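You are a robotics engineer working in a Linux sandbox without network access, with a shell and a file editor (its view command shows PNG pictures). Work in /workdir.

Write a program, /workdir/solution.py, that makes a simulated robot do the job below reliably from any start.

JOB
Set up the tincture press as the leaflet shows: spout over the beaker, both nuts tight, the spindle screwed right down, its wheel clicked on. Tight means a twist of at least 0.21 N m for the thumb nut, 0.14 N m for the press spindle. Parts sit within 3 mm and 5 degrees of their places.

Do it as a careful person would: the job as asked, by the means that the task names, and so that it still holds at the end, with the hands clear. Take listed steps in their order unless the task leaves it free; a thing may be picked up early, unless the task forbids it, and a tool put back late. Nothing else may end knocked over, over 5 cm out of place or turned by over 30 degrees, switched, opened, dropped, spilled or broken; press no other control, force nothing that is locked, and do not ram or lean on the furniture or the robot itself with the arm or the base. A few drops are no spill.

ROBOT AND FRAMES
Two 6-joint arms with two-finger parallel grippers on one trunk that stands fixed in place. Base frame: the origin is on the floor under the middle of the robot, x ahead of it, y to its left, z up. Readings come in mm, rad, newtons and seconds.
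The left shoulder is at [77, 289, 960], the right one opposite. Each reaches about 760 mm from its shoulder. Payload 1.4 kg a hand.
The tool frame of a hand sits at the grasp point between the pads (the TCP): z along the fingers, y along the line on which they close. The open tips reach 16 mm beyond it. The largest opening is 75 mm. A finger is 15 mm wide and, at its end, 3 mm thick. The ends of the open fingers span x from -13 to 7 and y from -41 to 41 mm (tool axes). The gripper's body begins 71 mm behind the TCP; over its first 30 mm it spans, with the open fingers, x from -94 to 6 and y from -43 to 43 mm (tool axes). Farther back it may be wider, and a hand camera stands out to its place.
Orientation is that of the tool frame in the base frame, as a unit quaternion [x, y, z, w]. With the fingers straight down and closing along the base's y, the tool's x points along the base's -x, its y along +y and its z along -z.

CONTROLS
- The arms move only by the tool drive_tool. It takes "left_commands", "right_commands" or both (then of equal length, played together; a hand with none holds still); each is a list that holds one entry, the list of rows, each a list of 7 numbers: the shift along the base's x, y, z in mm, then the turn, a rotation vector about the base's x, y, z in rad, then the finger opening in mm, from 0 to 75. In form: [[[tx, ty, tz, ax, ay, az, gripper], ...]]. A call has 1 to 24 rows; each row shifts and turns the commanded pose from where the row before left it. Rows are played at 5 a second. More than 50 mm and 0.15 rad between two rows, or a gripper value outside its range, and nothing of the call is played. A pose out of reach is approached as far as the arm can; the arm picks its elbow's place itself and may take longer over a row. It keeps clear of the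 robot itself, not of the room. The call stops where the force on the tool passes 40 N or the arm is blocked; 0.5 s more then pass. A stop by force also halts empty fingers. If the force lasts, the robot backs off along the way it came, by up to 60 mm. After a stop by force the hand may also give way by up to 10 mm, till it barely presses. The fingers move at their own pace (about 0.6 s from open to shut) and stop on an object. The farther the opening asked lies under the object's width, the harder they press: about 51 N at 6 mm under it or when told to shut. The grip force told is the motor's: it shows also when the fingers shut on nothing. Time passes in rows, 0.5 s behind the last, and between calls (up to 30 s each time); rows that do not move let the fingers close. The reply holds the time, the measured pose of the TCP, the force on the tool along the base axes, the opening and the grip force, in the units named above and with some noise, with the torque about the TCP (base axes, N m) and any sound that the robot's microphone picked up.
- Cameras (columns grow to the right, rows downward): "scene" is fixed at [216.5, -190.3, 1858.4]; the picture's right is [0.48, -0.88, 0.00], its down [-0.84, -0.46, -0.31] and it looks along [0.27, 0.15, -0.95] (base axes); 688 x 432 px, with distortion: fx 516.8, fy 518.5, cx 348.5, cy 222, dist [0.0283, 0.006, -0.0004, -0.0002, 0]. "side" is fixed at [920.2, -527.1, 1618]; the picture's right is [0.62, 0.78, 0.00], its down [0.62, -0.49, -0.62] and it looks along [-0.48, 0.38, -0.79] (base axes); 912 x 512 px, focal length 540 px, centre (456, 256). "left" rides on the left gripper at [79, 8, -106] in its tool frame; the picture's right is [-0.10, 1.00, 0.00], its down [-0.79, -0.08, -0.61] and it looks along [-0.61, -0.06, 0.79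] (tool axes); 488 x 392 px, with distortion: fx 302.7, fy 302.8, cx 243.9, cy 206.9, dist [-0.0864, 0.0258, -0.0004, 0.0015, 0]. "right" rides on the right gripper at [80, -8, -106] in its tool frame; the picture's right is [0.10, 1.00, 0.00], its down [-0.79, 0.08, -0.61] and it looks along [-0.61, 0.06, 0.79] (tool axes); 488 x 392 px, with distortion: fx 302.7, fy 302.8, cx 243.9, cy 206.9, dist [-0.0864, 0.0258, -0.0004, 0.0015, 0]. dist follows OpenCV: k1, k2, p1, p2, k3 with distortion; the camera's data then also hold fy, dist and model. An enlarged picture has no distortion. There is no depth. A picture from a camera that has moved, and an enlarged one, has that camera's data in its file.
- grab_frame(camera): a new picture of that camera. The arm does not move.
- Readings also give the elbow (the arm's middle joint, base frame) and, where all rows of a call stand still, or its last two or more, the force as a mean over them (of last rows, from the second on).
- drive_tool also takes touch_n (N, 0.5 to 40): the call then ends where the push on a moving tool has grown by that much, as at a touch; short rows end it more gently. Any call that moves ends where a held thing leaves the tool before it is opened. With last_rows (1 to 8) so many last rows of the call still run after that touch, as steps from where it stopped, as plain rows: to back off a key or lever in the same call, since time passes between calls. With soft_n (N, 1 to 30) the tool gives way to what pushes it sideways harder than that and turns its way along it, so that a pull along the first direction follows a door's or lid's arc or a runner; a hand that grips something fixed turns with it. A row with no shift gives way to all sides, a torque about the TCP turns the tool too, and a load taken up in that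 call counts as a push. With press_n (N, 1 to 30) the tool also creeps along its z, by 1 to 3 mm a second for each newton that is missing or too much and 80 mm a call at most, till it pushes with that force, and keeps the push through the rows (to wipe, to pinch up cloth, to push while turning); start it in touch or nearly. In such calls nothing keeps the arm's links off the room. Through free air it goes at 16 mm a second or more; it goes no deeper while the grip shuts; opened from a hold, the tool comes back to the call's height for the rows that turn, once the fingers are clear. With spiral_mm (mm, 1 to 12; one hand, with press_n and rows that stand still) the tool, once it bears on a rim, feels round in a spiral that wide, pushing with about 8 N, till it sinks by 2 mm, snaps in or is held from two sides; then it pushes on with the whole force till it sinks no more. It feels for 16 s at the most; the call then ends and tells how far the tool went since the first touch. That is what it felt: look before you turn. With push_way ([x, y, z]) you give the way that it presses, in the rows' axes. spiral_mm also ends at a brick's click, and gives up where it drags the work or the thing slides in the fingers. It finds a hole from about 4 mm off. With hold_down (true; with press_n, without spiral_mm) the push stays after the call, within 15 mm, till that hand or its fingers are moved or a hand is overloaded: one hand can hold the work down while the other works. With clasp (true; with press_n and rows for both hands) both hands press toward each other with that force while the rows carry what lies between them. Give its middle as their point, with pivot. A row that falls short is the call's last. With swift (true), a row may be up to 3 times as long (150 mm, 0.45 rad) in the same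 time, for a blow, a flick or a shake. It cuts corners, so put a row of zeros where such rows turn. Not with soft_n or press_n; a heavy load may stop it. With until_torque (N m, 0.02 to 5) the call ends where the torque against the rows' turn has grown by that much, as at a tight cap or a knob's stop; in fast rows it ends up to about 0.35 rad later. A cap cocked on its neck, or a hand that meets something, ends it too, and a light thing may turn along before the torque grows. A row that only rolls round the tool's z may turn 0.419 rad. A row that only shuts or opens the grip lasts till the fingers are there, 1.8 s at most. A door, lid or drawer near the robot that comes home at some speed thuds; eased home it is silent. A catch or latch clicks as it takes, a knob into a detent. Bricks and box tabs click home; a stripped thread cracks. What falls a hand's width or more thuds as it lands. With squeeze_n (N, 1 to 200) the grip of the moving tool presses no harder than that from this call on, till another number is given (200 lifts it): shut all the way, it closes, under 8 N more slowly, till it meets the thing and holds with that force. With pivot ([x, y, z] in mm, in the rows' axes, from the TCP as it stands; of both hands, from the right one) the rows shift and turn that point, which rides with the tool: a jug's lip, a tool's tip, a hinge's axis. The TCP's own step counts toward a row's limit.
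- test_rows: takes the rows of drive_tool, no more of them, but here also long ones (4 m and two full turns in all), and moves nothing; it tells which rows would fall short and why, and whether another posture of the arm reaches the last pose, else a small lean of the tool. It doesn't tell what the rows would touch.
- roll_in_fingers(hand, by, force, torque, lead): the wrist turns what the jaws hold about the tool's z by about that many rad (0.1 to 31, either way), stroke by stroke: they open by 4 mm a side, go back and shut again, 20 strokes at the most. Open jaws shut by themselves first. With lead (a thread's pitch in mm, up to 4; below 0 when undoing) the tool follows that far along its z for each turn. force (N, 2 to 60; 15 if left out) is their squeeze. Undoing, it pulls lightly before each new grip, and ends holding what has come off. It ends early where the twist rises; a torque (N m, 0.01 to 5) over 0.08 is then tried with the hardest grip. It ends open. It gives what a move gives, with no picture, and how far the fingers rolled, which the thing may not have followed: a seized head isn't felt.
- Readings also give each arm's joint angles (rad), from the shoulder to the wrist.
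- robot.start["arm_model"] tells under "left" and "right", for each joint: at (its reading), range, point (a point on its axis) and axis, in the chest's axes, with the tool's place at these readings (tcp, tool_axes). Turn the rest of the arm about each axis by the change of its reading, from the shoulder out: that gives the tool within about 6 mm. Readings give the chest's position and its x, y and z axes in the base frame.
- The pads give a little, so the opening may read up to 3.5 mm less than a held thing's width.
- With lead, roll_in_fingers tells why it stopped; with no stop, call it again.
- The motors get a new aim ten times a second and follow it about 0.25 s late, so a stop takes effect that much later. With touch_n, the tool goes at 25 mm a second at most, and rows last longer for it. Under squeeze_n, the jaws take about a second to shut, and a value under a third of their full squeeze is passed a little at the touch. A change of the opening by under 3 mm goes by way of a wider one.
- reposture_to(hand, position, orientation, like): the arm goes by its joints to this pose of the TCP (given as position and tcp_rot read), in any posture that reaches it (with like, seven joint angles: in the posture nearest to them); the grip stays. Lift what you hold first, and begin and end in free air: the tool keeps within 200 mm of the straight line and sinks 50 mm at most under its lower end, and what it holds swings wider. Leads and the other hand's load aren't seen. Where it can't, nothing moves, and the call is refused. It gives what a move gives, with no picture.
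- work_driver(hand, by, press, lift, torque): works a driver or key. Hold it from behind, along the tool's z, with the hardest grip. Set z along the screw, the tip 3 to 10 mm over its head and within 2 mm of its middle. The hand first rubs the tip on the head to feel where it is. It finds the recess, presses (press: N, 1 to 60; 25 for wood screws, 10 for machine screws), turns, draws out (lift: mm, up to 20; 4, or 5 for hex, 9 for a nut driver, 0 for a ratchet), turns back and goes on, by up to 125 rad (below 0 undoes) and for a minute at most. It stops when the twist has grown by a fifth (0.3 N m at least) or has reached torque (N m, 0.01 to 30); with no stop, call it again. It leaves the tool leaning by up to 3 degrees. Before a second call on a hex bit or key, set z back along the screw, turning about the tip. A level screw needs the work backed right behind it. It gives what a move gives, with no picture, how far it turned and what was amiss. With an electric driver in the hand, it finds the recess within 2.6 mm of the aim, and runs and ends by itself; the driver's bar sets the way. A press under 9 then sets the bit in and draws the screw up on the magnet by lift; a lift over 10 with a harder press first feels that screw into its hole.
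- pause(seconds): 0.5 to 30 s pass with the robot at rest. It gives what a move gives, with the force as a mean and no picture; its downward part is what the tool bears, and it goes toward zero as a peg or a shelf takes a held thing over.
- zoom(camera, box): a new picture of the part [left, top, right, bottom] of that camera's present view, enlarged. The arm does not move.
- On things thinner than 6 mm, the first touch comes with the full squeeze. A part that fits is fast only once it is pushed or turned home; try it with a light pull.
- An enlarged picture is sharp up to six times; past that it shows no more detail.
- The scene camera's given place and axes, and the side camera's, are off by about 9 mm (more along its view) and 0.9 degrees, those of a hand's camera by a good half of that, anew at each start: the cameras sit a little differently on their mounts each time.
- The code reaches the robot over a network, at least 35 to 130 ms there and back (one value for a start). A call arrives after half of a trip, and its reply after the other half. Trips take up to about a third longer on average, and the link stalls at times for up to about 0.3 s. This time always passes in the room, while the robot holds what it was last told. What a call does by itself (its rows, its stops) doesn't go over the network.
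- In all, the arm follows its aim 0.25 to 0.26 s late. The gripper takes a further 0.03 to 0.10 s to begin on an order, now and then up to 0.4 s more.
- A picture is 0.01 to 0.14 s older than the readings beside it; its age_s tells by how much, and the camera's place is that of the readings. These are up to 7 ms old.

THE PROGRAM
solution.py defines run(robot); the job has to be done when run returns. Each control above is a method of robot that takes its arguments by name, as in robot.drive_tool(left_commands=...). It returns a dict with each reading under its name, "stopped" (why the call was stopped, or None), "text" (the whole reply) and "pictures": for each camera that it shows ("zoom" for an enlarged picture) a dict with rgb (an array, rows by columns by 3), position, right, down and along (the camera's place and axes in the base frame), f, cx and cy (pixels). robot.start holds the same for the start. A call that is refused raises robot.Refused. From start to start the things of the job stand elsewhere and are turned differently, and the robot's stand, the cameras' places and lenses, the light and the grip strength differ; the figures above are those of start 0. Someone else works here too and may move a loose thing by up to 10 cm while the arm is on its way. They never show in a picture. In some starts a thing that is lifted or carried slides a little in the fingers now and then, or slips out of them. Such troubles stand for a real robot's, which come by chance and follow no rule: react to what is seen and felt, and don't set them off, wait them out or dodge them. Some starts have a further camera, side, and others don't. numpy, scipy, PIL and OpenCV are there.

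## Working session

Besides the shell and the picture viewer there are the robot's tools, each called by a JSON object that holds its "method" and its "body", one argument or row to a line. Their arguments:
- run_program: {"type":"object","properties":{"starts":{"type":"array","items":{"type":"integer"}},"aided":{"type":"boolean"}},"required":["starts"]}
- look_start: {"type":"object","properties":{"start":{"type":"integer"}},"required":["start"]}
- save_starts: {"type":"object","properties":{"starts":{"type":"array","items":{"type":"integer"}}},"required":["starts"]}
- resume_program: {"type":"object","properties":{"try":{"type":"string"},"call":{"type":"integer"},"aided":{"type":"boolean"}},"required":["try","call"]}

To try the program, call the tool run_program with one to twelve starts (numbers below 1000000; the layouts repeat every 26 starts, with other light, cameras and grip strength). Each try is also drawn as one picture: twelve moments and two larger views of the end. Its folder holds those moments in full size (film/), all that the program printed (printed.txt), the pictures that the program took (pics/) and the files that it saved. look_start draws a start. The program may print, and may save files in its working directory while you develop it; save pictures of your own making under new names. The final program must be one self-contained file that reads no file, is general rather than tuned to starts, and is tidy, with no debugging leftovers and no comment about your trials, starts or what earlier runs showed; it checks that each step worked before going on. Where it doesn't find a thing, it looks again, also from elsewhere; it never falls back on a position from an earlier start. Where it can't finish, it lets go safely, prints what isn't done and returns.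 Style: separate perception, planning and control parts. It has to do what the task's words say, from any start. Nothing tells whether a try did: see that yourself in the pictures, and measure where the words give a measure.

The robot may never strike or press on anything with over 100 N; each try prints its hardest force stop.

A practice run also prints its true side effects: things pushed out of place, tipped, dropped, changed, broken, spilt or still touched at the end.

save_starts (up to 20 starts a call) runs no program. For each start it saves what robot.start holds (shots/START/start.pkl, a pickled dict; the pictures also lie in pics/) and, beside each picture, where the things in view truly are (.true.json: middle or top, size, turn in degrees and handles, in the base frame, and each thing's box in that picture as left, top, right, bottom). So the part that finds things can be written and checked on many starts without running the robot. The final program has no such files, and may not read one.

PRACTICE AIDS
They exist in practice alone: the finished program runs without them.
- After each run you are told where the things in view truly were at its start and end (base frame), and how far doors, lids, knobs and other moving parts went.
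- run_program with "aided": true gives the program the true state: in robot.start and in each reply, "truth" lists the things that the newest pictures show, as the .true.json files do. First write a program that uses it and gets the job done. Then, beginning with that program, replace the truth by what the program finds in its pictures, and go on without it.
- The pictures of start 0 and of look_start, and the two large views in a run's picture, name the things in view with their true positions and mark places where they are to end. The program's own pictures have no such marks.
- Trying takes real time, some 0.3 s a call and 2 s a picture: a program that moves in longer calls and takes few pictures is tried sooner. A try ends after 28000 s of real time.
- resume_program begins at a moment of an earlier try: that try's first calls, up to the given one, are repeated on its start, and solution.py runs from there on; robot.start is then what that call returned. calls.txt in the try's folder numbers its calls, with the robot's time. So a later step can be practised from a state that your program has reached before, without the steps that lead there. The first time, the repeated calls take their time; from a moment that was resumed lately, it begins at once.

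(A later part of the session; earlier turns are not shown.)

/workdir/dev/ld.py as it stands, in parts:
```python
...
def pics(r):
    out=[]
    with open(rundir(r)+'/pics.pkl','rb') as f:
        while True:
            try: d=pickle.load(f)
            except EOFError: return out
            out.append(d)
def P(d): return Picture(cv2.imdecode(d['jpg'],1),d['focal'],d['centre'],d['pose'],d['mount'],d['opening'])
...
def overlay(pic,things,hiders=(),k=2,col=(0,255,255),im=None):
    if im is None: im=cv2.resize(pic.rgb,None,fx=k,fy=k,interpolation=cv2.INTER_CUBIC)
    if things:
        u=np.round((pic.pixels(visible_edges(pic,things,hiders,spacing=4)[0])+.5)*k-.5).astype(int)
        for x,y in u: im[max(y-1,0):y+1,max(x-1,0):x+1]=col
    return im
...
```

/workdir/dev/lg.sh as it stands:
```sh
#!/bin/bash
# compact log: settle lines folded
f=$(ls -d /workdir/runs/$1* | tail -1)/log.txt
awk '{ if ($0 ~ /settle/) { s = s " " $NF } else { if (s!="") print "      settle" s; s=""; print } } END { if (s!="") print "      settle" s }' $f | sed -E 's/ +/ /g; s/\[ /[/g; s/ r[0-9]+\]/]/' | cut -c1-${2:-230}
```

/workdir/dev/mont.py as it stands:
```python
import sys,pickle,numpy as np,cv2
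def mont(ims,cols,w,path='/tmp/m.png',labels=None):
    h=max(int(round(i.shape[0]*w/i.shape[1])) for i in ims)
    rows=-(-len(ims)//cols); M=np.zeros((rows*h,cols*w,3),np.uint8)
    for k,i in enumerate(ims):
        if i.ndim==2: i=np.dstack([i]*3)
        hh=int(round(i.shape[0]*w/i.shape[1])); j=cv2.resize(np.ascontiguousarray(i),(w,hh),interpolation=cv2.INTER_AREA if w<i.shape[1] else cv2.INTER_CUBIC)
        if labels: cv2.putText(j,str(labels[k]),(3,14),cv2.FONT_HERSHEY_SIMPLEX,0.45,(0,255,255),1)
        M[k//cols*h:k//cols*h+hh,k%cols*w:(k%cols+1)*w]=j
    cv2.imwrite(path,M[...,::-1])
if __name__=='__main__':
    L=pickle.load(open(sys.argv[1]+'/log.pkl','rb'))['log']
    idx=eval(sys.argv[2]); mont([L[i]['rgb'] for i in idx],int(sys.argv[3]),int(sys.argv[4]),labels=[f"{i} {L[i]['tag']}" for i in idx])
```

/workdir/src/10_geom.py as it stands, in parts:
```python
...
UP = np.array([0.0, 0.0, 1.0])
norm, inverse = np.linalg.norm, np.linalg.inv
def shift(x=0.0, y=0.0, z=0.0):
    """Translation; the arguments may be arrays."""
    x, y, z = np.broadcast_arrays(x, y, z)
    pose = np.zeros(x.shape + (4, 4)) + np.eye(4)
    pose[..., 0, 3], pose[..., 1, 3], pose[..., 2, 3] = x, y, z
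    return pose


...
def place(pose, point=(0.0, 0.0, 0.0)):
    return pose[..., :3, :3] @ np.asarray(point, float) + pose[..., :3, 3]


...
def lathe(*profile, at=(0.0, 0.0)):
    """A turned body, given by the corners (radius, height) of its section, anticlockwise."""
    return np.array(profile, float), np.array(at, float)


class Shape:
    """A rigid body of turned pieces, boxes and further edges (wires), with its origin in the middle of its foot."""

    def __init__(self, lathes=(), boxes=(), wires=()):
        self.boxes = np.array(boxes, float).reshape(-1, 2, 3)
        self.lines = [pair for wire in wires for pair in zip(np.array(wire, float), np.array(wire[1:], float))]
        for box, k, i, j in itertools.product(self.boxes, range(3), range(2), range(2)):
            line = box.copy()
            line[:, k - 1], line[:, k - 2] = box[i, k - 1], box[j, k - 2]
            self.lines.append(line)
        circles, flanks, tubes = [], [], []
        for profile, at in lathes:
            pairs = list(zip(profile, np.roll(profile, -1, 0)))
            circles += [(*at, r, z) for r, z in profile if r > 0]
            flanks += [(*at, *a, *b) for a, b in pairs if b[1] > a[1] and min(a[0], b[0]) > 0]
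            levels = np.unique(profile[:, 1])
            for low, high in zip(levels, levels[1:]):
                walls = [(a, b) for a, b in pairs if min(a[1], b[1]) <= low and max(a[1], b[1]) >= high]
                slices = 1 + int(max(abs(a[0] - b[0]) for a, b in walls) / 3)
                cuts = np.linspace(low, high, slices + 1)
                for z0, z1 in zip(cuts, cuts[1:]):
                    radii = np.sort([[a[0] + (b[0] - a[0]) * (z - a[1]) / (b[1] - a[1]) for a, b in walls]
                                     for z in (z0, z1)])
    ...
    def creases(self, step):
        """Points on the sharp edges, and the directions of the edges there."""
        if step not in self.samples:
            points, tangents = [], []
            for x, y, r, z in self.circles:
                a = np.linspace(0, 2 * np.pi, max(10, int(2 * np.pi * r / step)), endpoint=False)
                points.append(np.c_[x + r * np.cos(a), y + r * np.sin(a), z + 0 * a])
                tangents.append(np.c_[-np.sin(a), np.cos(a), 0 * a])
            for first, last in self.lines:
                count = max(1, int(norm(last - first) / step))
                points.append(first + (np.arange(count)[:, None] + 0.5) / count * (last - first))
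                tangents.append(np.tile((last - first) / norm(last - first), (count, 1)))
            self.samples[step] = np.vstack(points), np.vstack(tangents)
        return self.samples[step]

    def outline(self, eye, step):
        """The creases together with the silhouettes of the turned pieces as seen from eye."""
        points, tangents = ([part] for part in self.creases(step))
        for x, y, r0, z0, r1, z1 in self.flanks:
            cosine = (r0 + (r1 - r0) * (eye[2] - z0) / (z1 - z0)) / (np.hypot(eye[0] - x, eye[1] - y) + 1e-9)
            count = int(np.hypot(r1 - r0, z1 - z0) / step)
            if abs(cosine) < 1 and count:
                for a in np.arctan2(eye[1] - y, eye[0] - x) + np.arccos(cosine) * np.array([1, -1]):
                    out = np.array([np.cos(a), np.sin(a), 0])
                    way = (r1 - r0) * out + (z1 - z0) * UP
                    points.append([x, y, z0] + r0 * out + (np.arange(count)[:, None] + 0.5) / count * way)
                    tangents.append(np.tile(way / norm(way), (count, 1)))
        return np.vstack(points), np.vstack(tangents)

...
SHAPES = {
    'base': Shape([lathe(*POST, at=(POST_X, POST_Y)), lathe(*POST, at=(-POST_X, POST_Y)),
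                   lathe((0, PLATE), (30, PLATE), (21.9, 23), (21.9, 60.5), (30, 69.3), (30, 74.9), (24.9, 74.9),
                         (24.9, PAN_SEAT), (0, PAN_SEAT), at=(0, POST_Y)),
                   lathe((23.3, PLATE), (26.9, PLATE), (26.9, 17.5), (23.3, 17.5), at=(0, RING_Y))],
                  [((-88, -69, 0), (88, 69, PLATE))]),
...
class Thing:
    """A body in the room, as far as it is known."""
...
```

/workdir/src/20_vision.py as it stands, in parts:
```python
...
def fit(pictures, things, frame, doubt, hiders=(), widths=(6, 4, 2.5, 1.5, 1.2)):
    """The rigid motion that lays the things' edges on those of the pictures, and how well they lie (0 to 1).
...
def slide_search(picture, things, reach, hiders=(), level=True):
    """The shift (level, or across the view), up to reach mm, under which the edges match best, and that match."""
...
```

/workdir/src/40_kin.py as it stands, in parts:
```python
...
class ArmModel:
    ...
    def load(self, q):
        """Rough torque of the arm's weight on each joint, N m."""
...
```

```bash
cd /workdir; cat src/70_job.py
```

```text
# ======================================================================================
# Control: the skills and the job
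# ======================================================================================

SQUEEZE = {'beaker': 25, 'strainer': 18, 'pan': 45, 'basket': 25, 'pouch': 20, 'ram': 30, 'sleeve': 30, 'bar': 50,
           'nut': 45, 'spindle': 45, 'wheel': 40}
MM = np.array([1e3, 1e3, 1e3, 1, 1, 1]) #DBG


class Job:
    def __init__(self, robot):
        self.rig = Rig(robot)
        self.arms = self.rig.arms
        self.things, self.press, self.base = [], [], None
        self.sightings, self.stands = [], []
        self.load = self.grip = None

    def state(self): #DBG
        return dict(things=[(t.kind, t.pose) for t in self.things], press=[self.things.index(t) for t in self.press], sightings=self.sightings, stands=self.stands, #DBG
                    arms={s: (a.model.error, a.model.mount, a.slack, a.aim, a.opening) for s, a in self.arms.items()}, #DBG
                    load=self.load and (self.load.kind, self.load.pose), grip=self.grip and (self.grip.tools, self.grip.width, self.grip.cost)) #DBG

    @property
    def models(self):
        return {side: arm.model for side, arm in self.arms.items()}

    def obstacles(self, *left_out):
        return [thing for thing in self.things if thing not in left_out] + [TRUNK]

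    # ---- getting about

    def travel(self, arm, goal, opening=None, margin=22.0):
        """Takes the arm, with what it holds, round all things to the joint angles goal."""
        things = self.obstacles()
        arm.opening = arm.opening if opening is None else opening
        width = arm.width if self.load else max(arm.opening, arm.width)
        path = plan_path(arm.model, arm.q, goal, lambda q: arm_clearance(arm.model, q, things, width, self.load), margin)
        arm.follow(path, 32.0 if self.load else 45.0)

    def park(self, arm):
        """Swings the arm aside, out of the other's way and out of the scene camera's view."""
        goal = np.array([-2.2, -0.2, 1.65, 1.4, np.pi / 2, 0.0])
        if abs(arm.q - goal).max() > 0.2:
            self.travel(arm, goal)

    def use(self, side):
        for arm in self.arms.values():
            if arm.side != side:
                self.park(arm)
        return self.arms[side]

    # ---- calibration

    def calibrate_mount(self, arm):
        """Measures where the hand's camera sits, from pictures of the fingers."""
        pictures, openings = [], []
        for opening in (30, 75):
            arm.set_fingers(opening)
            picture = arm.picture(place(arm.tool), 45)
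            picture.pose, picture.mount = arm.model.mount, None
            pictures.append(picture)
            openings.append(arm.width)
        mount, score = measure_mount(pictures, openings)
        D.p('mount', arm.side, score, as_vector(inverse(arm.model.mount) @ mount) * MM) #DBG
        if score > 0.45:
            arm.model.mount = mount
        return score > 0.45

    def sight_base(self, arm, reach):
        """Measures the base with the hand's camera and calibrates anew; tells whether the base was found."""
        picture = arm.picture(place(self.base.pose @ SIGHT_POINT), 110 + reach)
        hiders = [thing for thing in self.things if thing not in self.press]
        found = moved(self.press, slide_search(picture, self.press, reach, hiders)[0])
        move, score = fit([picture], found, found[0].pose @ SIGHT_POINT, [0.1] * 3 + [20] * 3, hiders,
                          (8, 6, 6, 4, 4, 2.5, 1.5, 1.2))
        D.p('sight', arm.side, score, as_vector(inverse(self.base.pose) @ move @ found[0].pose) * MM, D.pic('sight', picture, moved(found, move), hiders)) #DBG
        if score < 0.3:
            return False
        seen = inverse(picture.pose) @ move @ found[0].pose
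        self.sightings.append((arm.side, len(self.stands) - 1, arm.read, arm.torques, arm.slack, seen))
        models, stands = calibrate(self.models, self.sightings, self.stands)
        for side, model in models.items():
            self.arms[side].model = model
        self.shift_press(on_table(*stands[-1]) @ inverse(self.base.pose))
        return True

    def shift_press(self, move):
        for thing in self.press:
            thing.pose = move @ thing.pose

    def calibrate_arm(self, side):
        arm, seen = self.use(side), 0
        self.calibrate_mount(arm)
        views = plan_base_views(arm.model, self.base.pose, self.obstacles(), 7)
        while views:
            view = views.pop(int(sweep(np.array(views), arm.q).argmin()))
            self.travel(arm, view, margin=40)
            seen += self.sight_base(arm, (70, 40, 25)[min(seen, 2)])
        D.p('cal', side, np.round(arm.model.error * np.r_[[1e3] * 18, MM, MM, 1, 1, 1], 1).tolist(), place(self.base.pose), np.degrees(heading(self.base.pose))) #DBG
        if seen < 4:
            raise Setback(f'the {side} camera does not find the base')

    # ---- taking

    def inspect(self, arm, part):
        """Measures a loose part from close by; tells whether it is there."""
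        picture = arm.picture(part.middle, part.shape.radius + 22)
        hiders = [thing for thing in self.things if thing is not part and thing.kind != 'board']
        pose, score = locate(picture, part, hiders)
        D.p('inspect', part.kind, score, 'shift', place(pose) - place(part.pose), 'at', place(pose), 'lean', np.degrees(lean(pose)), D.pic(part.kind, picture, [Thing(part.kind, pose)], hiders)) #DBG
        if score < 0.25:
            return False
        part.pose = pose
        return True

    def take(self, side, part, pick):
        arm, things = self.use(side), self.obstacles(part)
        D.p('take', part.kind, side, 'cost', pick.cost, 'tilt', np.degrees(np.pi - lean(pick.tool)), 'open', pick.opening, 'back', pick.back) #DBG
        for _ in range(3):
            self.travel(arm, arm.model.joints(shift(*pick.back) @ part.pose @ pick.tool), pick.opening)
            if not self.inspect(arm, part):
                raise Setback(f'the {part.kind} is not where it was')
            pick = best_pick(arm.model, part, pick.grip, things, arm.tool)
            if pick is None:
                raise Setback(f'the {part.kind} cannot be taken as planned')
            tool = part.pose @ pick.tool
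            if norm(arm.error(shift(*pick.back) @ tool, (0, 0, 0)) * [100, 100, 100, 1, 1, 1]) < 25:
                break
        arm.opening = pick.opening
        arm.follow(arm.model.joints(np.array([shift(*pick.back * share) @ tool for share in (0.9, 0.6, 0.3, 0)])), 14.0)
        self.load = Thing(part.kind, inverse(arm.tool) @ part.pose)
        self.check_load(arm, self.load_picture(arm))
        part.pose = arm.tool @ self.load.pose
        tool = part.pose @ pick.tool
        arm.settle(tool, (0, 0, 10), np.array([20, 20, 20, 0.8, 0.8, 0.8]), 1.0)
        held = inverse(arm.tool) @ part.pose
        self.load.pose, self.grip = shift(y=-place(held @ pick.tool)[1]) @ held, pick.grip
        arm.set_fingers(0, squeeze_n=SQUEEZE[part.kind])
        D.p('width', arm.width, pick.grip.width) #DBG
        self.things.remove(part)
        arm.move(shift(*pick.back * 0.7) @ arm.tool)
        self.check_load(arm, self.load_picture(arm))
        return arm

    def load_picture(self, arm):
        return arm.picture(place(arm.tool @ self.load.pose, self.load.shape.middle), max(self.load.shape.radius + 12, 42))

    def check_load(self, arm, picture, loose=False):
        """Measures how the held part lies in the fingers."""
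        pose, score = locate_held(picture, Thing(self.load.kind, arm.tool @ self.load.pose), arm.tool, loose)
        D.p('load', score, as_vector(shift(z=-8) @ inverse(arm.tool) @ pose @ inverse(self.load.pose) @ shift(z=8)) * MM, 'w', arm.width, D.pic('load', picture, [Thing(self.load.kind, pose)])) #DBG
        self.load.pose = inverse(arm.tool) @ pose
        return score

    # ---- putting

    def let_go(self, arm, pose):
        """Opens the fingers and draws the hand back from the part, which now has this pose."""
        arm.relax()
        arm.set_fingers(self.grip.width + RELEASE_SPARE)
        part, self.load = Thing(self.load.kind, pose), None
        self.things.append(part)
        for back in (35 * UP, -40 * arm.tool[:3, 2], 22 * UP):
            goal = shift(*back) @ arm.tool
            if arm.model.room(arm.model.joints(goal[None]))[0] > 0.02:
                arm.move(goal)
                break
        return part

    def set_down(self, arm, pose):
        grip = inverse(self.load.pose)
        cost, pose = best_put(arm.model, self.load.kind, grip, self.grip.width, pose, 18, self.obstacles(), False)
        if cost == np.inf:
            raise Setback(f'the {self.load.kind} cannot be put down as it is held')
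        self.travel(arm, arm.model.joints(shift(z=18) @ pose @ grip))
        self.check_load(arm, self.load_picture(arm))
        arm.move(shift(z=-3) @ pose @ inverse(self.load.pose), 6.0)
        D.p('down', place(arm.tool @ self.load.pose) - place(pose)) #DBG
        return self.let_go(arm, pose)

    def sight_press(self, arm, pictures, pose, hiders):
        """Where a pose on the press lies for this arm, going by its pictures (the last one a wide one)."""
        move = slide_search(pictures[-1], self.press, 12, hiders, level=False)[0]
        more, score = fit(pictures, moved(self.press, move), pose, [0.008] * 3 + [2.5] * 3, hiders)
        D.p('press', score, 'drift', as_vector(inverse(pose) @ more @ move @ pose) * MM, [D.pic('press', p, moved(self.press, more @ move) + hiders) for p in pictures]) #DBG
        if score < 0.28:
            raise Setback('the press is not as expected')
        return more @ move @ pose

    def sight_seat(self, arm, pose, loose=False):
        """Measures the load and the press in the same pictures; returns the pose on the press as this arm has it."""
        held = Thing(self.load.kind, arm.tool @ self.load.pose)
        close = arm.picture(held.middle - 8 * UP, max(held.shape.radius + 20, 45))
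        self.check_load(arm, close, loose)
        held.pose = arm.tool @ self.load.pose
        return self.sight_press(arm, [close, arm.picture(held.middle, 500)], pose, [held])

    def offset(self, arm, seat):
        """Turn and shift of the load from its seat."""
        return as_vector(inverse(seat) @ arm.tool @ self.load.pose)

    def enter(self, arm, step, seat, aside):
        """Lines the load up just over where it engages, aside mm off along the view, and lowers it."""
        foot, view = place(self.load.pose), (arm.tool @ arm.model.mount)[:3, 2] * [1, 1, 0]
        goal = shift(*(step.entry * UP + aside * view / (norm(view) + 0.05))) @ seat @ inverse(self.load.pose)
        q = arm.model.joints(goal)
        high = abs(place(goal, foot)[2] - SHOULDER_HEIGHT) < 110
        hover = arm.model.tool(q - arm.shoulder_step(q, foot, 4)) if high else shift(z=4) @ goal
        arm.move(hover, 6.0)
        arm.settle(hover, foot, np.array([25, 25, 80 if step.kind in ('bar', 'pan') else 5, 1, 1, 0.4]), 0.6)
        D.p('hover', self.offset(arm, seat) * MM) #DBG
        if high:
            arm.sink(foot, self.offset(arm, seat)[5] - step.entry + 6)
        else:
            arm.move(shift(z=-6) @ goal, 6.0)
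        D.p('entered', self.offset(arm, seat) * MM) #DBG

    def lower(self, arm, seat, height, wiggles):
        """Brings the load down to a height over its seat, wiggling it where it catches; tells whether it got there."""
        for attempt in range(wiggles + 1):
            arm.move(shift(z=max(height - 3, self.offset(arm, seat)[5] - 100)) @ seat @ inverse(self.load.pose), 7.0)
            reached = self.offset(arm, seat)[5]
            D.p('lowered', self.offset(arm, seat) * MM, arm.force) #DBG
            if reached < height + 2.2:
                return True
            if attempt < wiggles:
                goal = shift(z=max(reached - 7, height - 4)) @ seat @ inverse(self.load.pose)
                arm.wiggle(goal, place(seat), 2.0 + attempt, 0.015 * (not self.load.shape.symmetric))
                D.p('wiggled', self.offset(arm, seat) * MM) #DBG
        return False

    def insert(self, arm, step, pose):
        """Puts the load into its seat, or onto its thread; returns the seat as this arm has it."""
        seat = self.sight_seat(arm, pose)
        for attempt, aside in enumerate((0, 0, 0.9, -0.9, 1.8, -1.8)):
            self.enter(arm, step, seat, aside)
            height = step.entry - 2 if step.torque else step.release
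            if not step.torque and (self.offset(arm, seat)[5] < step.entry - 2 or attempt):
                if self.offset(arm, seat)[5] < step.entry - 2 or self.lower(arm, seat, max(step.entry - 5, 0), 1):
                    self.lower(arm, seat, height, 3)
            seat = self.sight_seat(arm, pose, loose=True)
            off = self.offset(arm, seat)
            D.p('inserted', off * MM) #DBG
            if sits(step, off - [0, 0, 0, 0, 0, height]):
                return seat
            arm.move(shift(z=step.entry + HOVER - off[5]) @ arm.tool, 8.0)
            seat = self.sight_seat(arm, pose, loose=True)
        raise Setback(f'the {step.kind} does not go in')

    def screw(self, arm, step, seat, stroke):
        """Turns the part down in strokes till it is tight; returns its height over the supposed seat."""
        angles = np.linspace(0, stroke, 1 + int(np.ceil(stroke / 0.143)))
        hold, height = inverse(self.load.pose), self.offset(arm, seat)[5]
        yaw = spin('z', heading(hold @ inverse(self.grip.tools[0])))
        for _ in range(60):
            tools = seat @ shift(z=height - 1 - PITCH * angles[1:] / (2 * np.pi)) @ spin('z', -angles[1:]) @ hold
            free = arm.run(arm.model.joints(tools), until_torque=0.22)
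            D.p('stroke', free, as_vector(inverse(tools[-1]) @ arm.tool) * MM, arm.force, 'Mz %.3f' % arm.moment[2], 'lag6 %.1f' % ((arm.aim - arm.read)[5] * 1e3), arm.width) #DBG
            if not free:
                D.creep(self, arm, seat, step) #DBG
                return height
            arm.set_fingers(self.grip.width + 16)
            hold, height = yaw @ self.grip.tools[0], height - PITCH * stroke / (2 * np.pi)
            back = np.linspace(stroke, 0, 1 + int(np.ceil(stroke / 0.4)))
            tools = seat @ shift(z=height) @ spin('z', -np.r_[back, 0]) @ hold
            arm.run(arm.model.joints(tools), swift=True)
            self.load.pose = inverse(arm.tool) @ seat @ shift(z=height)
            self.check_load(arm, self.load_picture(arm))
            off = self.offset(arm, seat)
            D.p('  seen', off * MM, 'height', height, 'TRUE', true_of(self, step.kind, place(seat))) #DBG
            seat, height = seat @ shift(*off[3:5] / 3), (height + off[5]) / 2
            arm.settle(seat @ shift(z=height) @ hold, (0, 0, 10), np.array([15, 15, 2, 0.7, 0.7, 0.7]), 1.2, 2)
            arm.set_fingers(0, squeeze_n=30)
        raise Setback(f'the {step.kind} does not get tight')

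    def fetch(self, part, step):
        """Takes the part in a grip that can do the step, setting it down elsewhere first if need be."""
        for _ in range(3):
            things = self.obstacles(part)
            finishers = finishing_grips(self.models, step, self.base.pose, things)
            direct = cheapest_pick(self.models, part, finishers, things)
            if direct:
                return self.take(direct[1], part, direct[2])
            detour = plan_regrasp(self.models, part, finishers, things)
            if not detour:
                break
            D.p('regrasp at', place(detour[3])) #DBG
            part = self.set_down(self.take(detour[1], part, detour[2]), detour[3])
        raise Setback(f'no way to take the {part.kind}')

    def do(self, step):
        part = next(thing for thing in self.things if thing.kind == step.kind and thing not in self.press)
        arm = self.fetch(part, step)
        hold = inverse(self.load.pose)
        cost, pose, stroke = put_at(arm.model, step, self.base.pose, hold, self.grip.width, self.obstacles(), False)
        D.p('bring', cost, stroke) #DBG
        if cost == np.inf:
            raise Setback(f'the {step.kind} cannot be put on as it is held')
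        self.travel(arm, arm.model.joints(shift(z=step.entry + HOVER) @ pose @ hold))
        if step.kind == 'wheel': D.wheel(self, arm, step, pose) #DBG
        seat = self.insert(arm, step, pose)
        if step.torque:
            pose = shift(z=self.screw(arm, step, seat, stroke)) @ pose
        self.press.append(self.let_go(arm, pose))


PITCH = 1.5


def sits(step, off):
    """Whether a part with this turn and shift from its place is in it."""
    turn = norm(off[:2]) if SHAPES[step.kind].symmetric else norm(off[:3])
    slack = 2.0 if step.kind == 'pouch' else 1.0
    return turn < 0.07 * slack and norm(off[3:5]) < 2.3 * slack and off[5] < 2.0 * slack
```

```bash
cd /workdir; dev/lg.sh 022_start53 200 | sed -n '/take basket/,$p' | head -90
```

```text
[118 t194] take basket left cost 0.68 tilt 0.00 open 75.00 back [0. 0. 45.]
[120 t199] inspect basket 0.70 shift [-2.7 5.1 -0.4] at [296.3 411.2 747.6] lean 0.36 #44
[122 t202] load 0.61 [-5. -4.1 -0.2 -1.1 -0. -0.5] w 75.00 #45
 settle 2.46 1.01 0.47
[125 t206] width 57.30 58
[127 t207] load 0.77 [-0. 0.9 0. 0.7 -0.1 -1.7] w 57.30 #46
[127 t207] bring 2.10 0.00
[130 t216] load 0.66 [-3.2 2. 0.2 0.2 -0.1 -0.4] w 57.30 #47
[131 t216] press 0.57 drift [-1.7 -2.1 0.9 -0.1 -1.5 -0.2] ['#48', '#49']
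 settle 2.92 2.25 0.93 0.82 1.98 1.81
[138 t223] hover [10.2 -9.4 -67.3 0.2 -0.4 11.9]
[139 t225] entered [-7.8 -4.3 -5.7 0.5 -1.7 0.3]
[140 t226] lowered [-0.7 -3.2 -2.8 0.5 -0.9 0.2] [5.3 -7.5 3.5]
[141 t226] load 0.67 [-0.8 -6.5 -0.1 0.1 -0.1 -0. ] w 57.30 #50
[142 t226] press 0.54 drift [2.3 -2.7 3.7 -0.5 -0.8 -0.9] ['#51', '#52']
[142 t226] inserted [1.4 -5.2 -5.4 0.9 -1.5 1. ]
[146 t230] TRUE ([343.0, 47.0, 848.0], [820.0, 876.0], 'yaw', -143.0, 'tilt', 0) want [338.9 41.3 848. ]
[146 t230] CHECKPOINT basket 146
[146 t230] take pouch left cost 4.25 tilt 30.00 open 64 back [0. 0. 45.]
[148 t234] inspect pouch 0.48 shift [1.5 5.2 -2.2] at [659.5 266.2 737.8] lean 17.34 #54
[150 t237] inspect pouch 0.42 shift [1.5 -0.2 0.7] at [660.9 266. 738.5] lean 16.94 #55
[152 t240] load 0.30 [-2.5 -25. 1.2 0.5 0. 2.1] w 64.20 #56
 settle 3.51 0.99
[154 t243] width 46.50 46
[156 t244] load 0.24 [37.4 -27.2 -20. -0. 0.3 0.7] w 46.50 #57
[156 t244] bring 5.45 0.00
[158 t250] load 0.23 [4.1 -0.4 -2.1 0.1 -0. -0.1] w 46.50 #58
[159 t250] press 0.62 drift [-4.4 1.2 17.2 1.6 0.5 -0.4] ['#59', '#60']
 settle 4.30 2.46 2.42 2.38 0.56
[164 t256] hover [2.3 16. 13.7 -1. -0.8 58.8]
[165 t257] entered [12.6 -7.3 14.1 2.4 0.3 49.9]
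[166 t259] lowered [-7.4 14.2 2.8 -3.4 -2.1 30.2] [-0.3 0.4 3.1]
[167 t259] load 0.25 [-5.6 -463.2 1. 8.2 -0.3 4.6] w 46.50 #61
[168 t259] press 0.50 drift [1.9 -8.5 5. 1.1 0.1 -0.5] ['#62', '#63']
[168 t259] inserted [-250.9 421.4 0.4 -14.4 -8.6 28.6]
[170 t262] load 0.28 [3. 458.6 0.6 3.2 1.7 4.2] w 46.50 #64
[171 t262] press 0.56 drift [-2. 2.4 -4.1 -0.5 -1.4 -1.9] ['#65', '#66']
 settle 5.80 3.82 0.64
[174 t267] hover [-1. 15.9 13.1 -0.5 -0.1 59.7]
[175 t268] entered [14.2 -16.9 13.8 3.6 1.6 48. ]
[176 t270] lowered [10.3 -23.6 -1.4 6.5 2.3 23.8] [-0.1 0.3 2.6]
[177 t270] load 0.32 [33.9 -201.9 -12.8 0.2 0.4 -2.9] w 46.50 #67
[178 t270] press 0.45 drift [12.8 -9.8 5.3 0.6 -0.4 -0.8] ['#68', '#69']
[178 t270] inserted [-72.3 181.8 -22. -3.2 -1.4 24.8]
[180 t273] load 0.32 [21. 164.5 -5.4 6.2 -0.3 2.8] w 46.50 #70
[181 t273] press 0.58 drift [-0.7 3.1 -4.1 -0.6 -1.1 -2.4] ['#71', '#72']
 settle 4.11 3.40 0.65
[184 t277] hover [-5.1 15. -6.1 -1.3 -0.4 60.2]
[185 t279] entered [7.4 -13.1 -5.4 2.6 1.1 49.5]
[186 t280] lowered [11.8 -26.6 0.1 7.1 2.5 24.8] [-0.1 1.1 3.5]
[187 t280] load 0.28 [13. -200.1 -4.4 -4.6 1.1 -4.5] w 46.50 #73
[188 t280] press 0.46 drift [2.5 -8.5 9. 1.1 -0.1 -0.1] ['#74', '#75']
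[188 t280] inserted [-77.6 164.9 -32.3 -6.2 -5. 26.9]
[190 t284] load 0.29 [-18.1 -45.2 1.4 -3.3 -0.8 -3.3] w 46.50 #76
[191 t284] press 0.52 drift [-1.3 3.6 -12.6 0.2 -1.4 -3. ] ['#77', '#78']
 settle 3.13 0.47
[193 t289] hover [-2.6 13.3 -2.8 -0.4 -0.1 58.9]
[194 t291] entered [8.3 -9.3 -2.3 2.1 1. 49.6]
[195 t292] lowered [-1.2 -1.5 -0.2 1. 0.5 35.2] [2.8 -2.8 6.9]
[196 t297] wiggled [-0.8 9. -8.5 0.7 0.9 35.3]
[197 t298] lowered [0.1 8.6 -3.3 0.8 1.2 34.6] [-1.8 1.4 5.9]
[198 t304] wiggled [-2.1 5.9 -3.6 0.5 0.7 35.4]
[199 t305] lowered [-2. 6. -2.7 0.6 0.8 34.6] [3.4 -3.1 9.6]
[200 t310] wiggled [-2.2 4. -4.4 0.5 1.3 34.5]
[201 t311] lowered [-3.8 2.6 -4. 1. 1.1 34. ] [0.9 -2.5 8.2]
[202 t311] load 0.30 [31.4 -215.2 -1.5 2.1 0.3 -1. ] w 46.50 #79
[203 t311] press 0.45 drift [8.8 -10.7 4.1 1.4 -0. -1.7] ['#80', '#81']
[203 t311] inserted [-91.2 218.7 -44.3 -7. -2.7 33.2]
[205 t314] load 0.35 [-11.8 473.2 1.9 1.8 -0.6 1.7] w 46.50 #82
[206 t314] press 0.50 drift [6.7 -7.3 -1.7 0.9 0.2 -0.2] ['#83', '#84']
 settle 3.77 3.60 1.19 1.51 0.21
[211 t322] hover [-0.6 14.9 14.8 -1.8 -0.7 59.9]
[212 t324] entered [10.4 -11.5 15.5 1.5 0.4 49.4]
[213 t325] lowered [6. -12. 0.7 3.1 2. 25.4] [1.1 0.9 3.7]
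[214 t325] load 0.30 [31.3 -208.4 -9.7 0.4 0.5 -1.1] w 46.50 #85
[215 t325] press 0.45 drift [1.3 -6. 4.1 0.7 -0.1 -1. ] ['#86', '#87']
[215 t325] inserted [-62.5 182.5 -31.2 -5.1 -1.5 26.1]
[217 t329] load 0.34 [-25.1 208.9 7.1 4.2 -0.3 4.3] w 46.50 #88
[218 t329] press 0.55 drift [2.1 -10.9 -11.8 0.8 -1.6 0.7] ['#89', '#90']
 settle 4.58 2.03 3.05 2.06 0.93 4.17
[225 t337] hover [-4.5 19.4 11.8 3. 1.5 59.6]
[226 t338] entered [10.1 -11.5 12.1 6.8 3.2 47.6]
[227 t340] lowered [10.9 -25.1 -0.4 8.4 3.8 23.6] [-0.9 0.3 2.6]
[228 t340] load 0.31 [-13.8 -439.1 1.1 -1. 0.5 -2.9] w 46.50 #91
[229 t340] press 0.44 drift [2.5 -9.4 4.7 1.2 -0.6 -0.2] ['#92', '#93']
[229 t340] inserted [-214.1 348.3 -61.6 -11.5 -9. 27. ]
[231 t343] load 0.36 [22.4 427.5 -2.4 3.2 -0.7 1.5] w 46.50 #94
[232 t343] press 0.55 drift [1.6 -1.9 -13.5 -0.1 -2.2 -2.2] ['#95', '#96']
[232 t343] Traceback (most recent call last):
 File "solution.py", line 1601, in run
```

View /workdir/start0/pics/000_side.png

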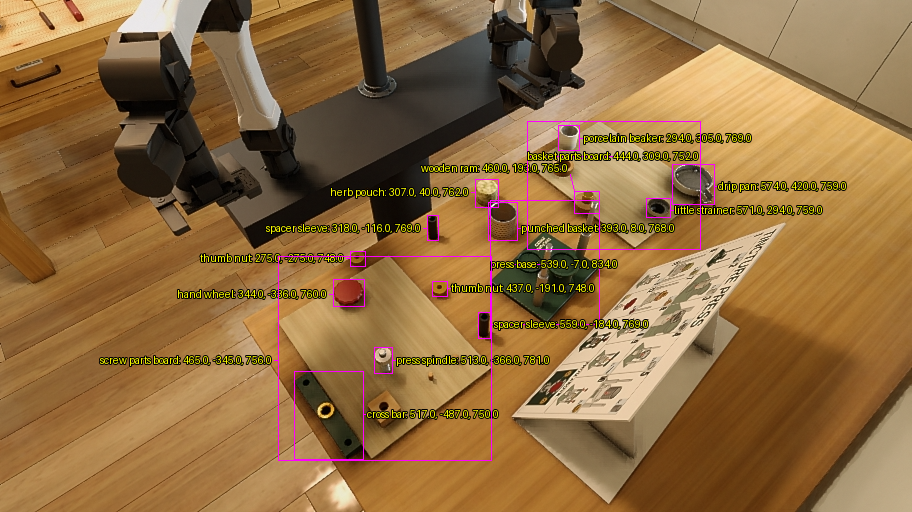

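```bash
cd /workdir; python3 dev/ld.py 022_start53 "[54,55,56,57,58,59,61,62,64]" 3 440; grep -n pouch -A0 shots/1/pics/*.true.json | head -2; python3 -c "
import json,glob
for s in range(16):
  for f in sorted(glob.glob(f'/workdir/shots/{s}/pics/*scene.true.json')):
    for t in json.load(open(f))['things']:
      if t['name']=='herb pouch': print(s,t['centre'],t['foot_top_z'],t['tilt'],t['size'])
"
```

```text
shots/1/pics/000_left.true.json:1:{"time_s": 0.0, "things": [{"name": "press base", "centre": [314.0, 43.0, 834.0], "size": [176.0, 138.0, 189.0], "yaw": -83.0, "tilt": 0, "foot_top_z": [740.0, 929.0], "box": [115, 44, 274, 211]}, {"name": "porcelain beaker", "centre": [360.0, 198.0, 769.0], "size": [44.0, 44.0, 42.0], "yaw": -25.0, "tilt": 0, "foot_top_z": [748.0, 790.0], "box": [302, 123, 342, 167]}, {"name": "little strainer", "centre": [293.0, -99.0, 751.0], "size": [47.0, 47.0, 23.0], "yaw": -165.0, "tilt": 0, "foot_top_z": [740.0, 763.0], "box": [70, 94, 110, 133]}, {"name": "drip pan", "centre": [497.0, 83.0, 751.0], "size": [84.0, 108.0, 23.0], "yaw": -68.0, "tilt": 0, "foot_top_z": [740.0, 763.0], "box": [221, 195, 272, 251]}, {"name": "punched basket", "centre": [300.0, 411.0, 776.0], "size": [58.0, 58.0, 56.0], "yaw": -38.0, "tilt": 0, "foot_top_z": [748.0, 804.0], "box": [461, 58, 507, 121]}, {"name": "herb pouch", "centre": [661.0, 271.0, 762.0], "size": [48.0, 48.0, 44.0], "yaw": 147.0, "tilt": 0, "foot_top_z": [740.0, 784.0], "box": [334, 270, 348, 301]}, {"name": "wooden ram", "centre": [440.0, 228.0, 765.0], "size": [51.0, 51.0, 34.0], "yaw": -147.0, "tilt": 0, "foot_top_z": [748.0, 782.0], "box": [319, 174, 332, 204]}, {"name": "spacer sleeve", "centre": [525.0, -300.0, 777.0], "size": [20.0, 20.0, 58.0], "yaw": 72.0, "tilt": 0, "foot_top_z": [748.0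, 806.0], "box": [14, 243, 45, 274]}, {"name": "spacer sleeve", "centre": [454.0, -437.0, 769.0], "size": [20.0, 20.0, 58.0], "yaw": 147.0, "tilt": 0, "foot_top_z": [740.0, 798.0]}, {"name": "cross bar", "centre": [468.0, -112.0, 750.0], "size": [164.0, 30.0, 21.0], "yaw": -2.0, "tilt": 0, "foot_top_z": [740.0, 761.0], "box": [97, 169, 129, 219]}, {"name": "thumb nut", "centre": [266.0, -217.0, 756.0], "size": [30.0, 30.0, 16.0], "yaw": -41.0, "tilt": 0, "foot_top_z": [748.0, 764.0], "box": [-16, 90, 14, 117]}, {"name": "thumb nut", "centre": [368.0, -283.0, 756.0], "size": [30.0, 30.0, 16.0], "yaw": 99.0, "tilt": 0, "foot_top_z": [748.0, 764.0], "box": [-16, 165, 9, 185]}, {"name": "press spindle", "centre": [547.0, -416.0, 781.0], "size": [28.0, 28.0, 67.0], "yaw": 165.0, "tilt": 0, "foot_top_z": [748.0, 815.0], "box": [-17, 255, -6, 272]}, {"name": "hand wheel", "centre": [257.0, -351.0, 760.0], "size": [57.0, 57.0, 24.0], "yaw": -80.0, "tilt": 0, "foot_top_z": [748.0, 772.0]}, {"name": "screw parts board", "centre": [411.0, -290.0, 756.0], "size": [250.0, 320.0, 32.0], "yaw": -91.0, "tilt": 0, "foot_top_z": [740.0, 772.0], "box": [-17, 83, 104, 267]}, {"name": "basket parts board", "centre": [421.0, 321.0, 752.0], "size": [250.0, 320.0, 25.0], "yaw": -90.0, "tilt": 0, "foot_top_z": [740.0, 765.0], "box": [307, 44, 508, 252]}]}
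--
0 [307.0, 40.0, 762.0] [740.0, 784.0] 0 [48.0, 48.0, 44.0]
1 [661.0, 271.0, 762.0] [740.0, 784.0] 0 [48.0, 48.0, 44.0]
2 [640.0, 201.0, 767.0] [735.0, 798.0] 18 [48.0, 48.0, 44.0]
3 [382.0, 505.0, 770.0] [748.0, 792.0] 0 [48.0, 48.0, 44.0]
4 [667.0, 264.0, 766.0] [737.0, 795.0] 14 [48.0, 48.0, 44.0]
5 [512.0, 317.0, 770.0] [748.0, 792.0] 0 [48.0, 48.0, 44.0]
6 [393.0, 397.0, 770.0] [748.0, 792.0] 0 [48.0, 48.0, 44.0]
7 [375.0, 305.0, 770.0] [748.0, 792.0] 0 [48.0, 48.0, 44.0]
8 [371.0, 474.0, 770.0] [748.0, 792.0] 0 [48.0, 48.0, 44.0]
9 [321.0, 346.0, 770.0] [748.0, 792.0] 0 [48.0, 48.0, 44.0]
10 [228.0, 626.0, 770.0] [748.0, 792.0] 0 [48.0, 48.0, 44.0]
11 [451.0, 436.0, 762.0] [740.0, 784.0] 0 [48.0, 48.0, 44.0]
12 [462.0, 517.0, 762.0] [740.0, 784.0] 0 [48.0, 48.0, 44.0]
13 [462.0, 493.0, 770.0] [748.0, 792.0] 0 [48.0, 48.0, 44.0]
14 [383.0, 485.0, 770.0] [748.0, 792.0] 0 [48.0, 48.0, 44.0]
15 [421.0, 141.0, 762.0] [740.0, 784.0] 0 [48.0, 48.0, 44.0]
```

View /tmp/m.png

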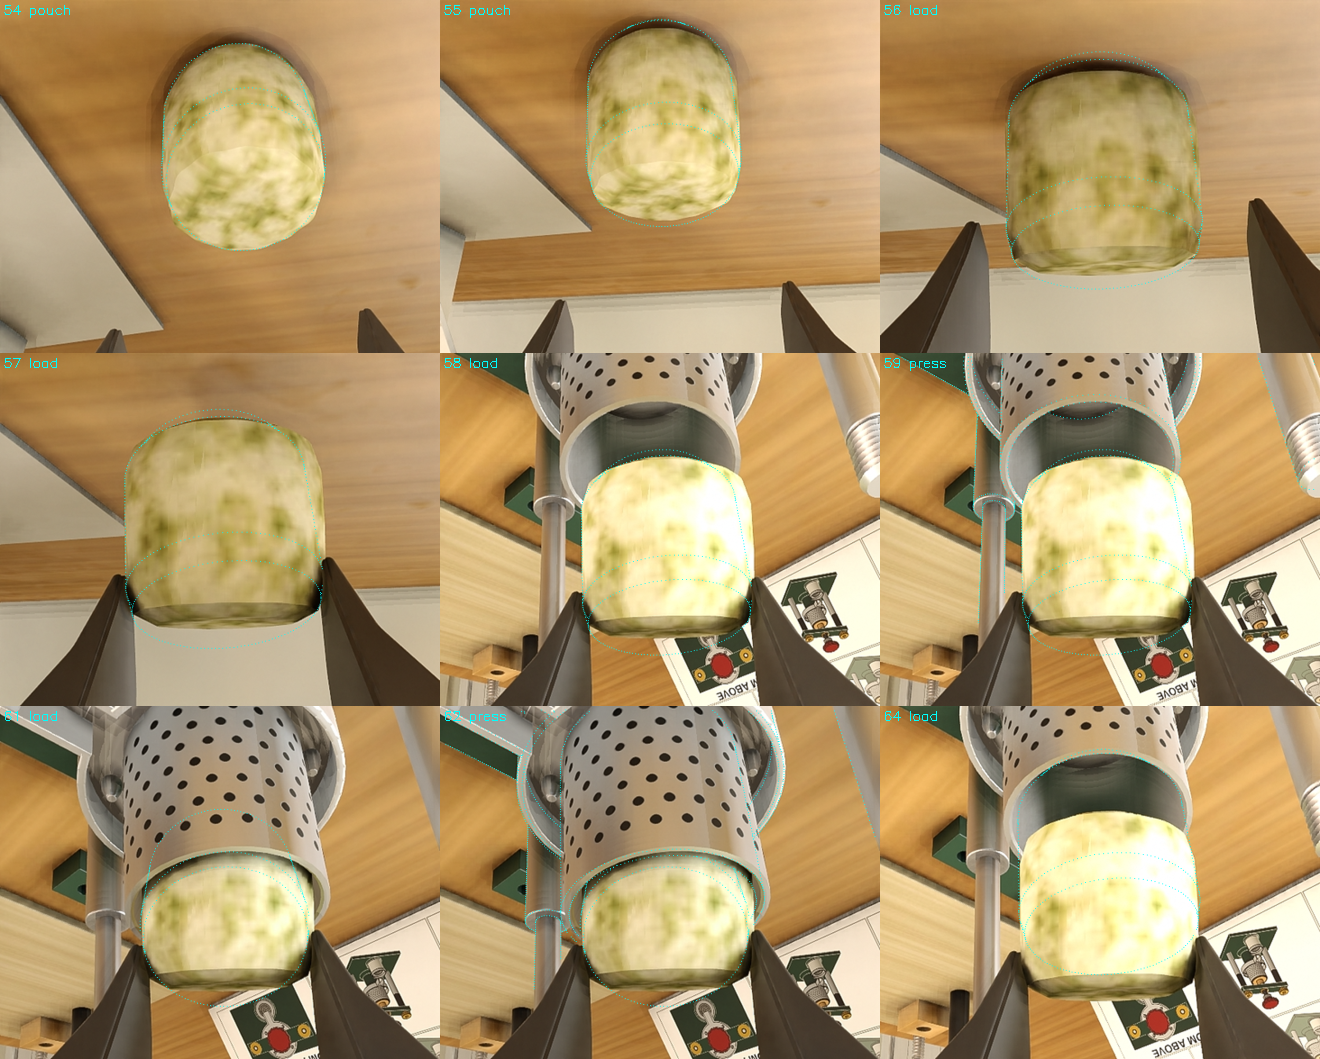

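```bash
cd /workdir; python3 - <<'E'
import re
s=open('src/10_geom.py').read()
s=s.replace("""        circles, flanks, tubes = [], [], []
        for profile, at in lathes:
            pairs = list(zip(profile, np.roll(profile, -1, 0)))
            circles += [(*at, r, z) for r, z in profile if r > 0]
""","""        circles, self.bends, flanks, tubes = [], [], [], []
        for profile, at in lathes:
            pairs = list(zip(profile, np.roll(profile, -1, 0)))
            normals = [np.array([b[1] - a[1], a[0] - b[0]]) / norm(b - a) for a, b in pairs]
            for (r, z), before, after in zip(profile, np.roll(normals, 1, 0), normals):
                if r > 0 and before @ after > 0.9:
                    self.bends.append(((*at, r, z), np.array([before, after])))
                elif r > 0:
                    circles.append((*at, r, z))
""")
s=s.replace("""            points, tangents = [], []
            for x, y, r, z in self.circles:
                a = np.linspace(0, 2 * np.pi, max(10, int(2 * np.pi * r / step)), endpoint=False)
                points.append(np.c_[x + r * np.cos(a), y + r * np.sin(a), z + 0 * a])
                tangents.append(np.c_[-np.sin(a), np.cos(a), 0 * a])
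""","""            rings = [ring(*circle, step) for circle in self.circles]
            points, tangents = [entry[0] for entry in rings], [entry[1] for entry in rings]
""")
s=s.replace("""        points, tangents = ([part] for part in self.creases(step))
""","""        points, tangents = ([part] for part in self.creases(step))
        for circle, normals in self.bends:
            round_points, along = ring(*circle, step)
            view = eye - round_points
            facing = np.c_[(view * np.cross(along, UP)).sum(1), view[:, 2]] @ normals.T
            points.append(round_points[facing.prod(1) < 0])
            tangents.append(along[facing.prod(1) < 0])
""")
s=s.replace("""class Shape:
""","""def ring(x, y, radius, z, step):
    \"\"\"Points on a level circle, and its directions there.\"\"\"
    a = np.linspace(0, 2 * np.pi, max(10, int(2 * np.pi * radius / step)), endpoint=False)
    return np.c_[x + radius * np.cos(a), y + radius * np.sin(a), z + 0 * a], np.c_[-np.sin(a), np.cos(a), 0 * a]


class Shape:
""",1)
open('src/10_geom.py','w').write(s)
E
cat > /tmp/t.py <<'E'
exec(open('/workdir/dev/ld.py').read().split("if __name__")[0])
L=pics('022_start53')
ps=[P(L[i]) for i in (54,55,56)]
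from scipy.optimize import minimize
zs=[0,3,8,16,28,36,41,44]
def mk(x):
    SHAPES['pouch']=Shape([lathe((0,0),*zip(x,zs),(0,44))])
def sc(x,ret=False):
    mk(x); tot=0; out=[]
    for p,pose in zip(ps,poses):
        m,s=fit([p],[Thing('pouch',pose)],pose@shift(z=22),(.01,.01,.01,3,3,1),widths=(4,2.5,2,2)); tot+=s; out.append(m@pose)
    return out if ret else -tot
x=np.array([19.5,21.5,23,23.8,23.8,23,22.2,21.5]); mk(x)
poses=[]
for p in ps:
    g=shift(657,267,740); g=slide_search(p,[Thing('pouch',g)],15)[0]@g; poses.append(g)
poses=sc(x,True); best=sc(x); print(best)
for it in range(4):
    for k in range(8):
        for d in (.3,-.3):
            while True:
                y=x.copy(); y[k]+=d; c=sc(y)
                if c<best-1e-3: x,best=y,c
                else: break
    poses=sc(x,True); best=sc(x); print(x,best,[place(p) for p in poses])
mont([overlay(p,[Thing('pouch',q)]) for p,q in zip(ps,poses)],3,640)
E
python3 /tmp/t.py
```

```text
-1.5349982868418024
[19.5 20.6 22.7 24.1 23.8 23.9 22.8 22.1] -1.7668436751819456 [array([652.48, 267.91, 737.36]), array([655.18, 267.59, 737.74]), array([647.51, 267.28, 738.57])]
[18.3 20.3 23.  23.8 23.8 23.9 22.8 21.8] -1.97442999374024 [array([652.69, 267.85, 737.36]), array([654.12, 267.64, 738.11]), array([650.9 , 267.99, 738.12])]
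[18.3 20.3 23.  23.8 23.8 23.9 22.8 21.8] -1.976359434238466 [array([652.68, 267.87, 737.38]), array([654.08, 267.65, 738.17]), array([651.04, 268.01, 738.08])]
[18.3 20.3 23.  23.8 23.8 23.9 22.8 21.8] -1.9779939122926584 [array([652.69, 267.88, 737.39]), array([654.06, 267.66, 738.19]), array([651.03, 268.03, 738.08])]
```

View /tmp/m.png

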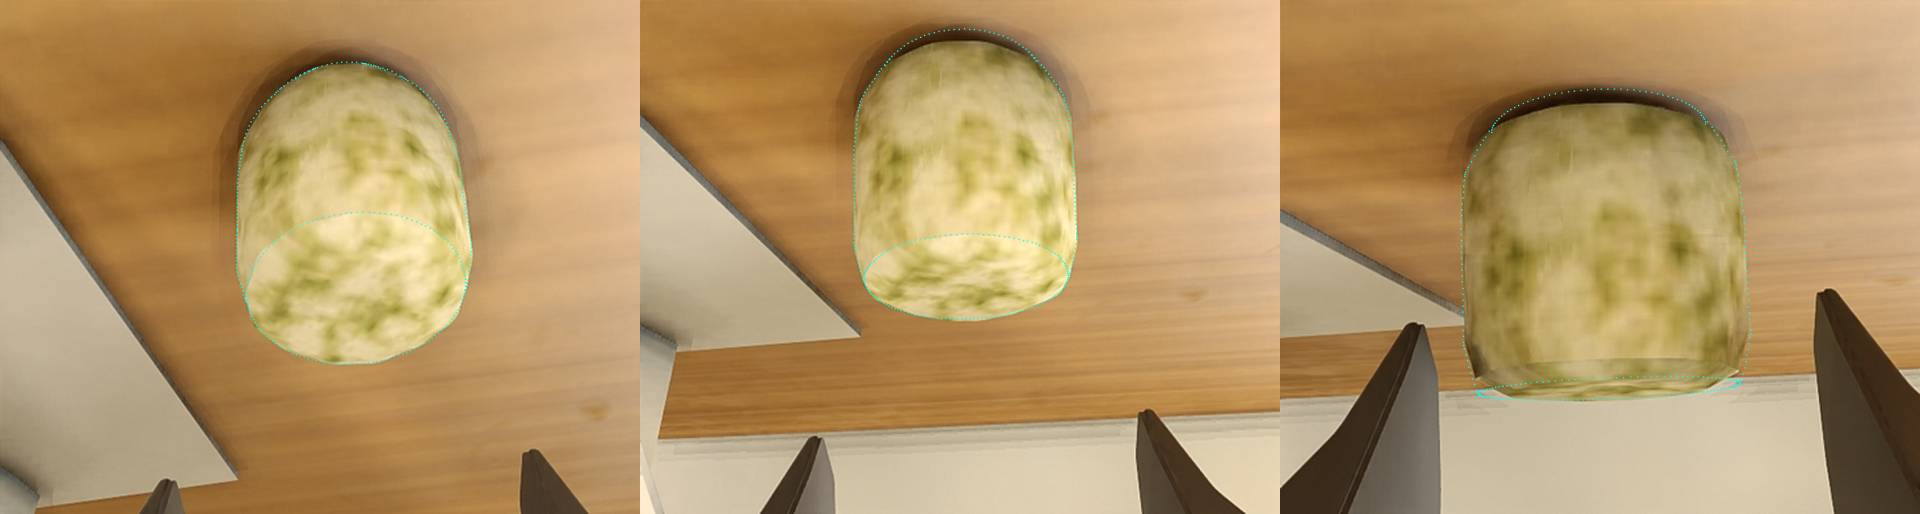

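```bash
cd /workdir; cat > /tmp/t.py <<'E'
exec(open('/workdir/dev/ld.py').read().split("if __name__")[0])
L=pics('022_start53')
ps=[P(L[i]) for i in (54,55,56,57,58)]
def mk(x):
    SHAPES['pouch']=Shape([lathe((0,0),(x[0],0),(x[1],x[2]),(x[3],x[4]),(x[5],22),(x[3],44-x[4]),(x[1],44-x[2]),(x[0],44),(0,44))])
def sc(x,ret=False):
    mk(x); tot=0; out=[]
    for i,(p,pose) in enumerate(zip(ps,poses)):
        m,s=fit([p],[Thing('pouch',pose)],pose@shift(z=22),(.01,.01,.01,3,3,1) if i<3 else (.05,.05,.05,3,3,3),widths=(4,2.5,2,2)); tot+=s; out.append(m@pose)
    return out if ret else -tot
x=np.array([18,22,3,23.7,11,24]); mk(x)
poses=[]
for i,p in zip((54,55,56,57,58),ps):
    g=shift(653,267,740)
    if i>56: g=p.pose@inverse(ps[2].pose)@poses[2]
    g=slide_search(p,[Thing('pouch',g)],10,level=False)[0]@g; poses.append(g)
poses=sc(x,True); best=sc(x); print(best)
for it in range(4):
    for k in range(6):
        for d in (.3,-.3):
            while True:
                y=x.copy(); y[k]+=d*(3 if k==4 else 1); c=sc(y)
                if c<best-1e-3: x,best=y,c
                else: break
    poses=sc(x,True); best=sc(x); print(x,best,[place(p) for p in poses])
mont([overlay(p,[Thing('pouch',q)]) for p,q in zip(ps,poses)]+[overlay(ps[3],[])],3,640)
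E
python3 /tmp/t.py
```

```text
-3.0594571137159368
[16.5 22.   3.  24.  11.  24. ] -3.3084391758744314 [array([652.47, 267.8 , 740.3 ]), array([653.49, 267.69, 740.77]), array([653.18, 267.83, 738.29]), array([646.46, 268.01, 762.78]), array([329.49,  54.61, 892.76])]
[16.5 22.   2.4 24.3  9.2 24.3] -3.5415246177916853 [array([653.98, 267.71, 738.67]), array([655.35, 267.5 , 739.9 ]), array([655.4 , 267.54, 737.9 ]), array([649.16, 267.76, 762.32]), array([331.22,  53.24, 891.42])]
[16.8 22.3  2.4 24.3  8.3 24.6] -3.6264130197543007 [array([655.16, 267.64, 737.56]), array([656.49, 267.36, 739.37]), array([656.3 , 267.41, 737.79]), array([649.93, 267.64, 762.18]), array([331.72,  52.77, 891.01])]
[17.1 22.3  2.4 24.3  8.3 24.3] -3.663285705072243 [array([655.25, 267.63, 737.44]), array([656.59, 267.36, 739.29]), array([656.27, 267.4 , 737.77]), array([649.8 , 267.65, 762.18]), array([331.5 ,  52.95, 891.14])]
```

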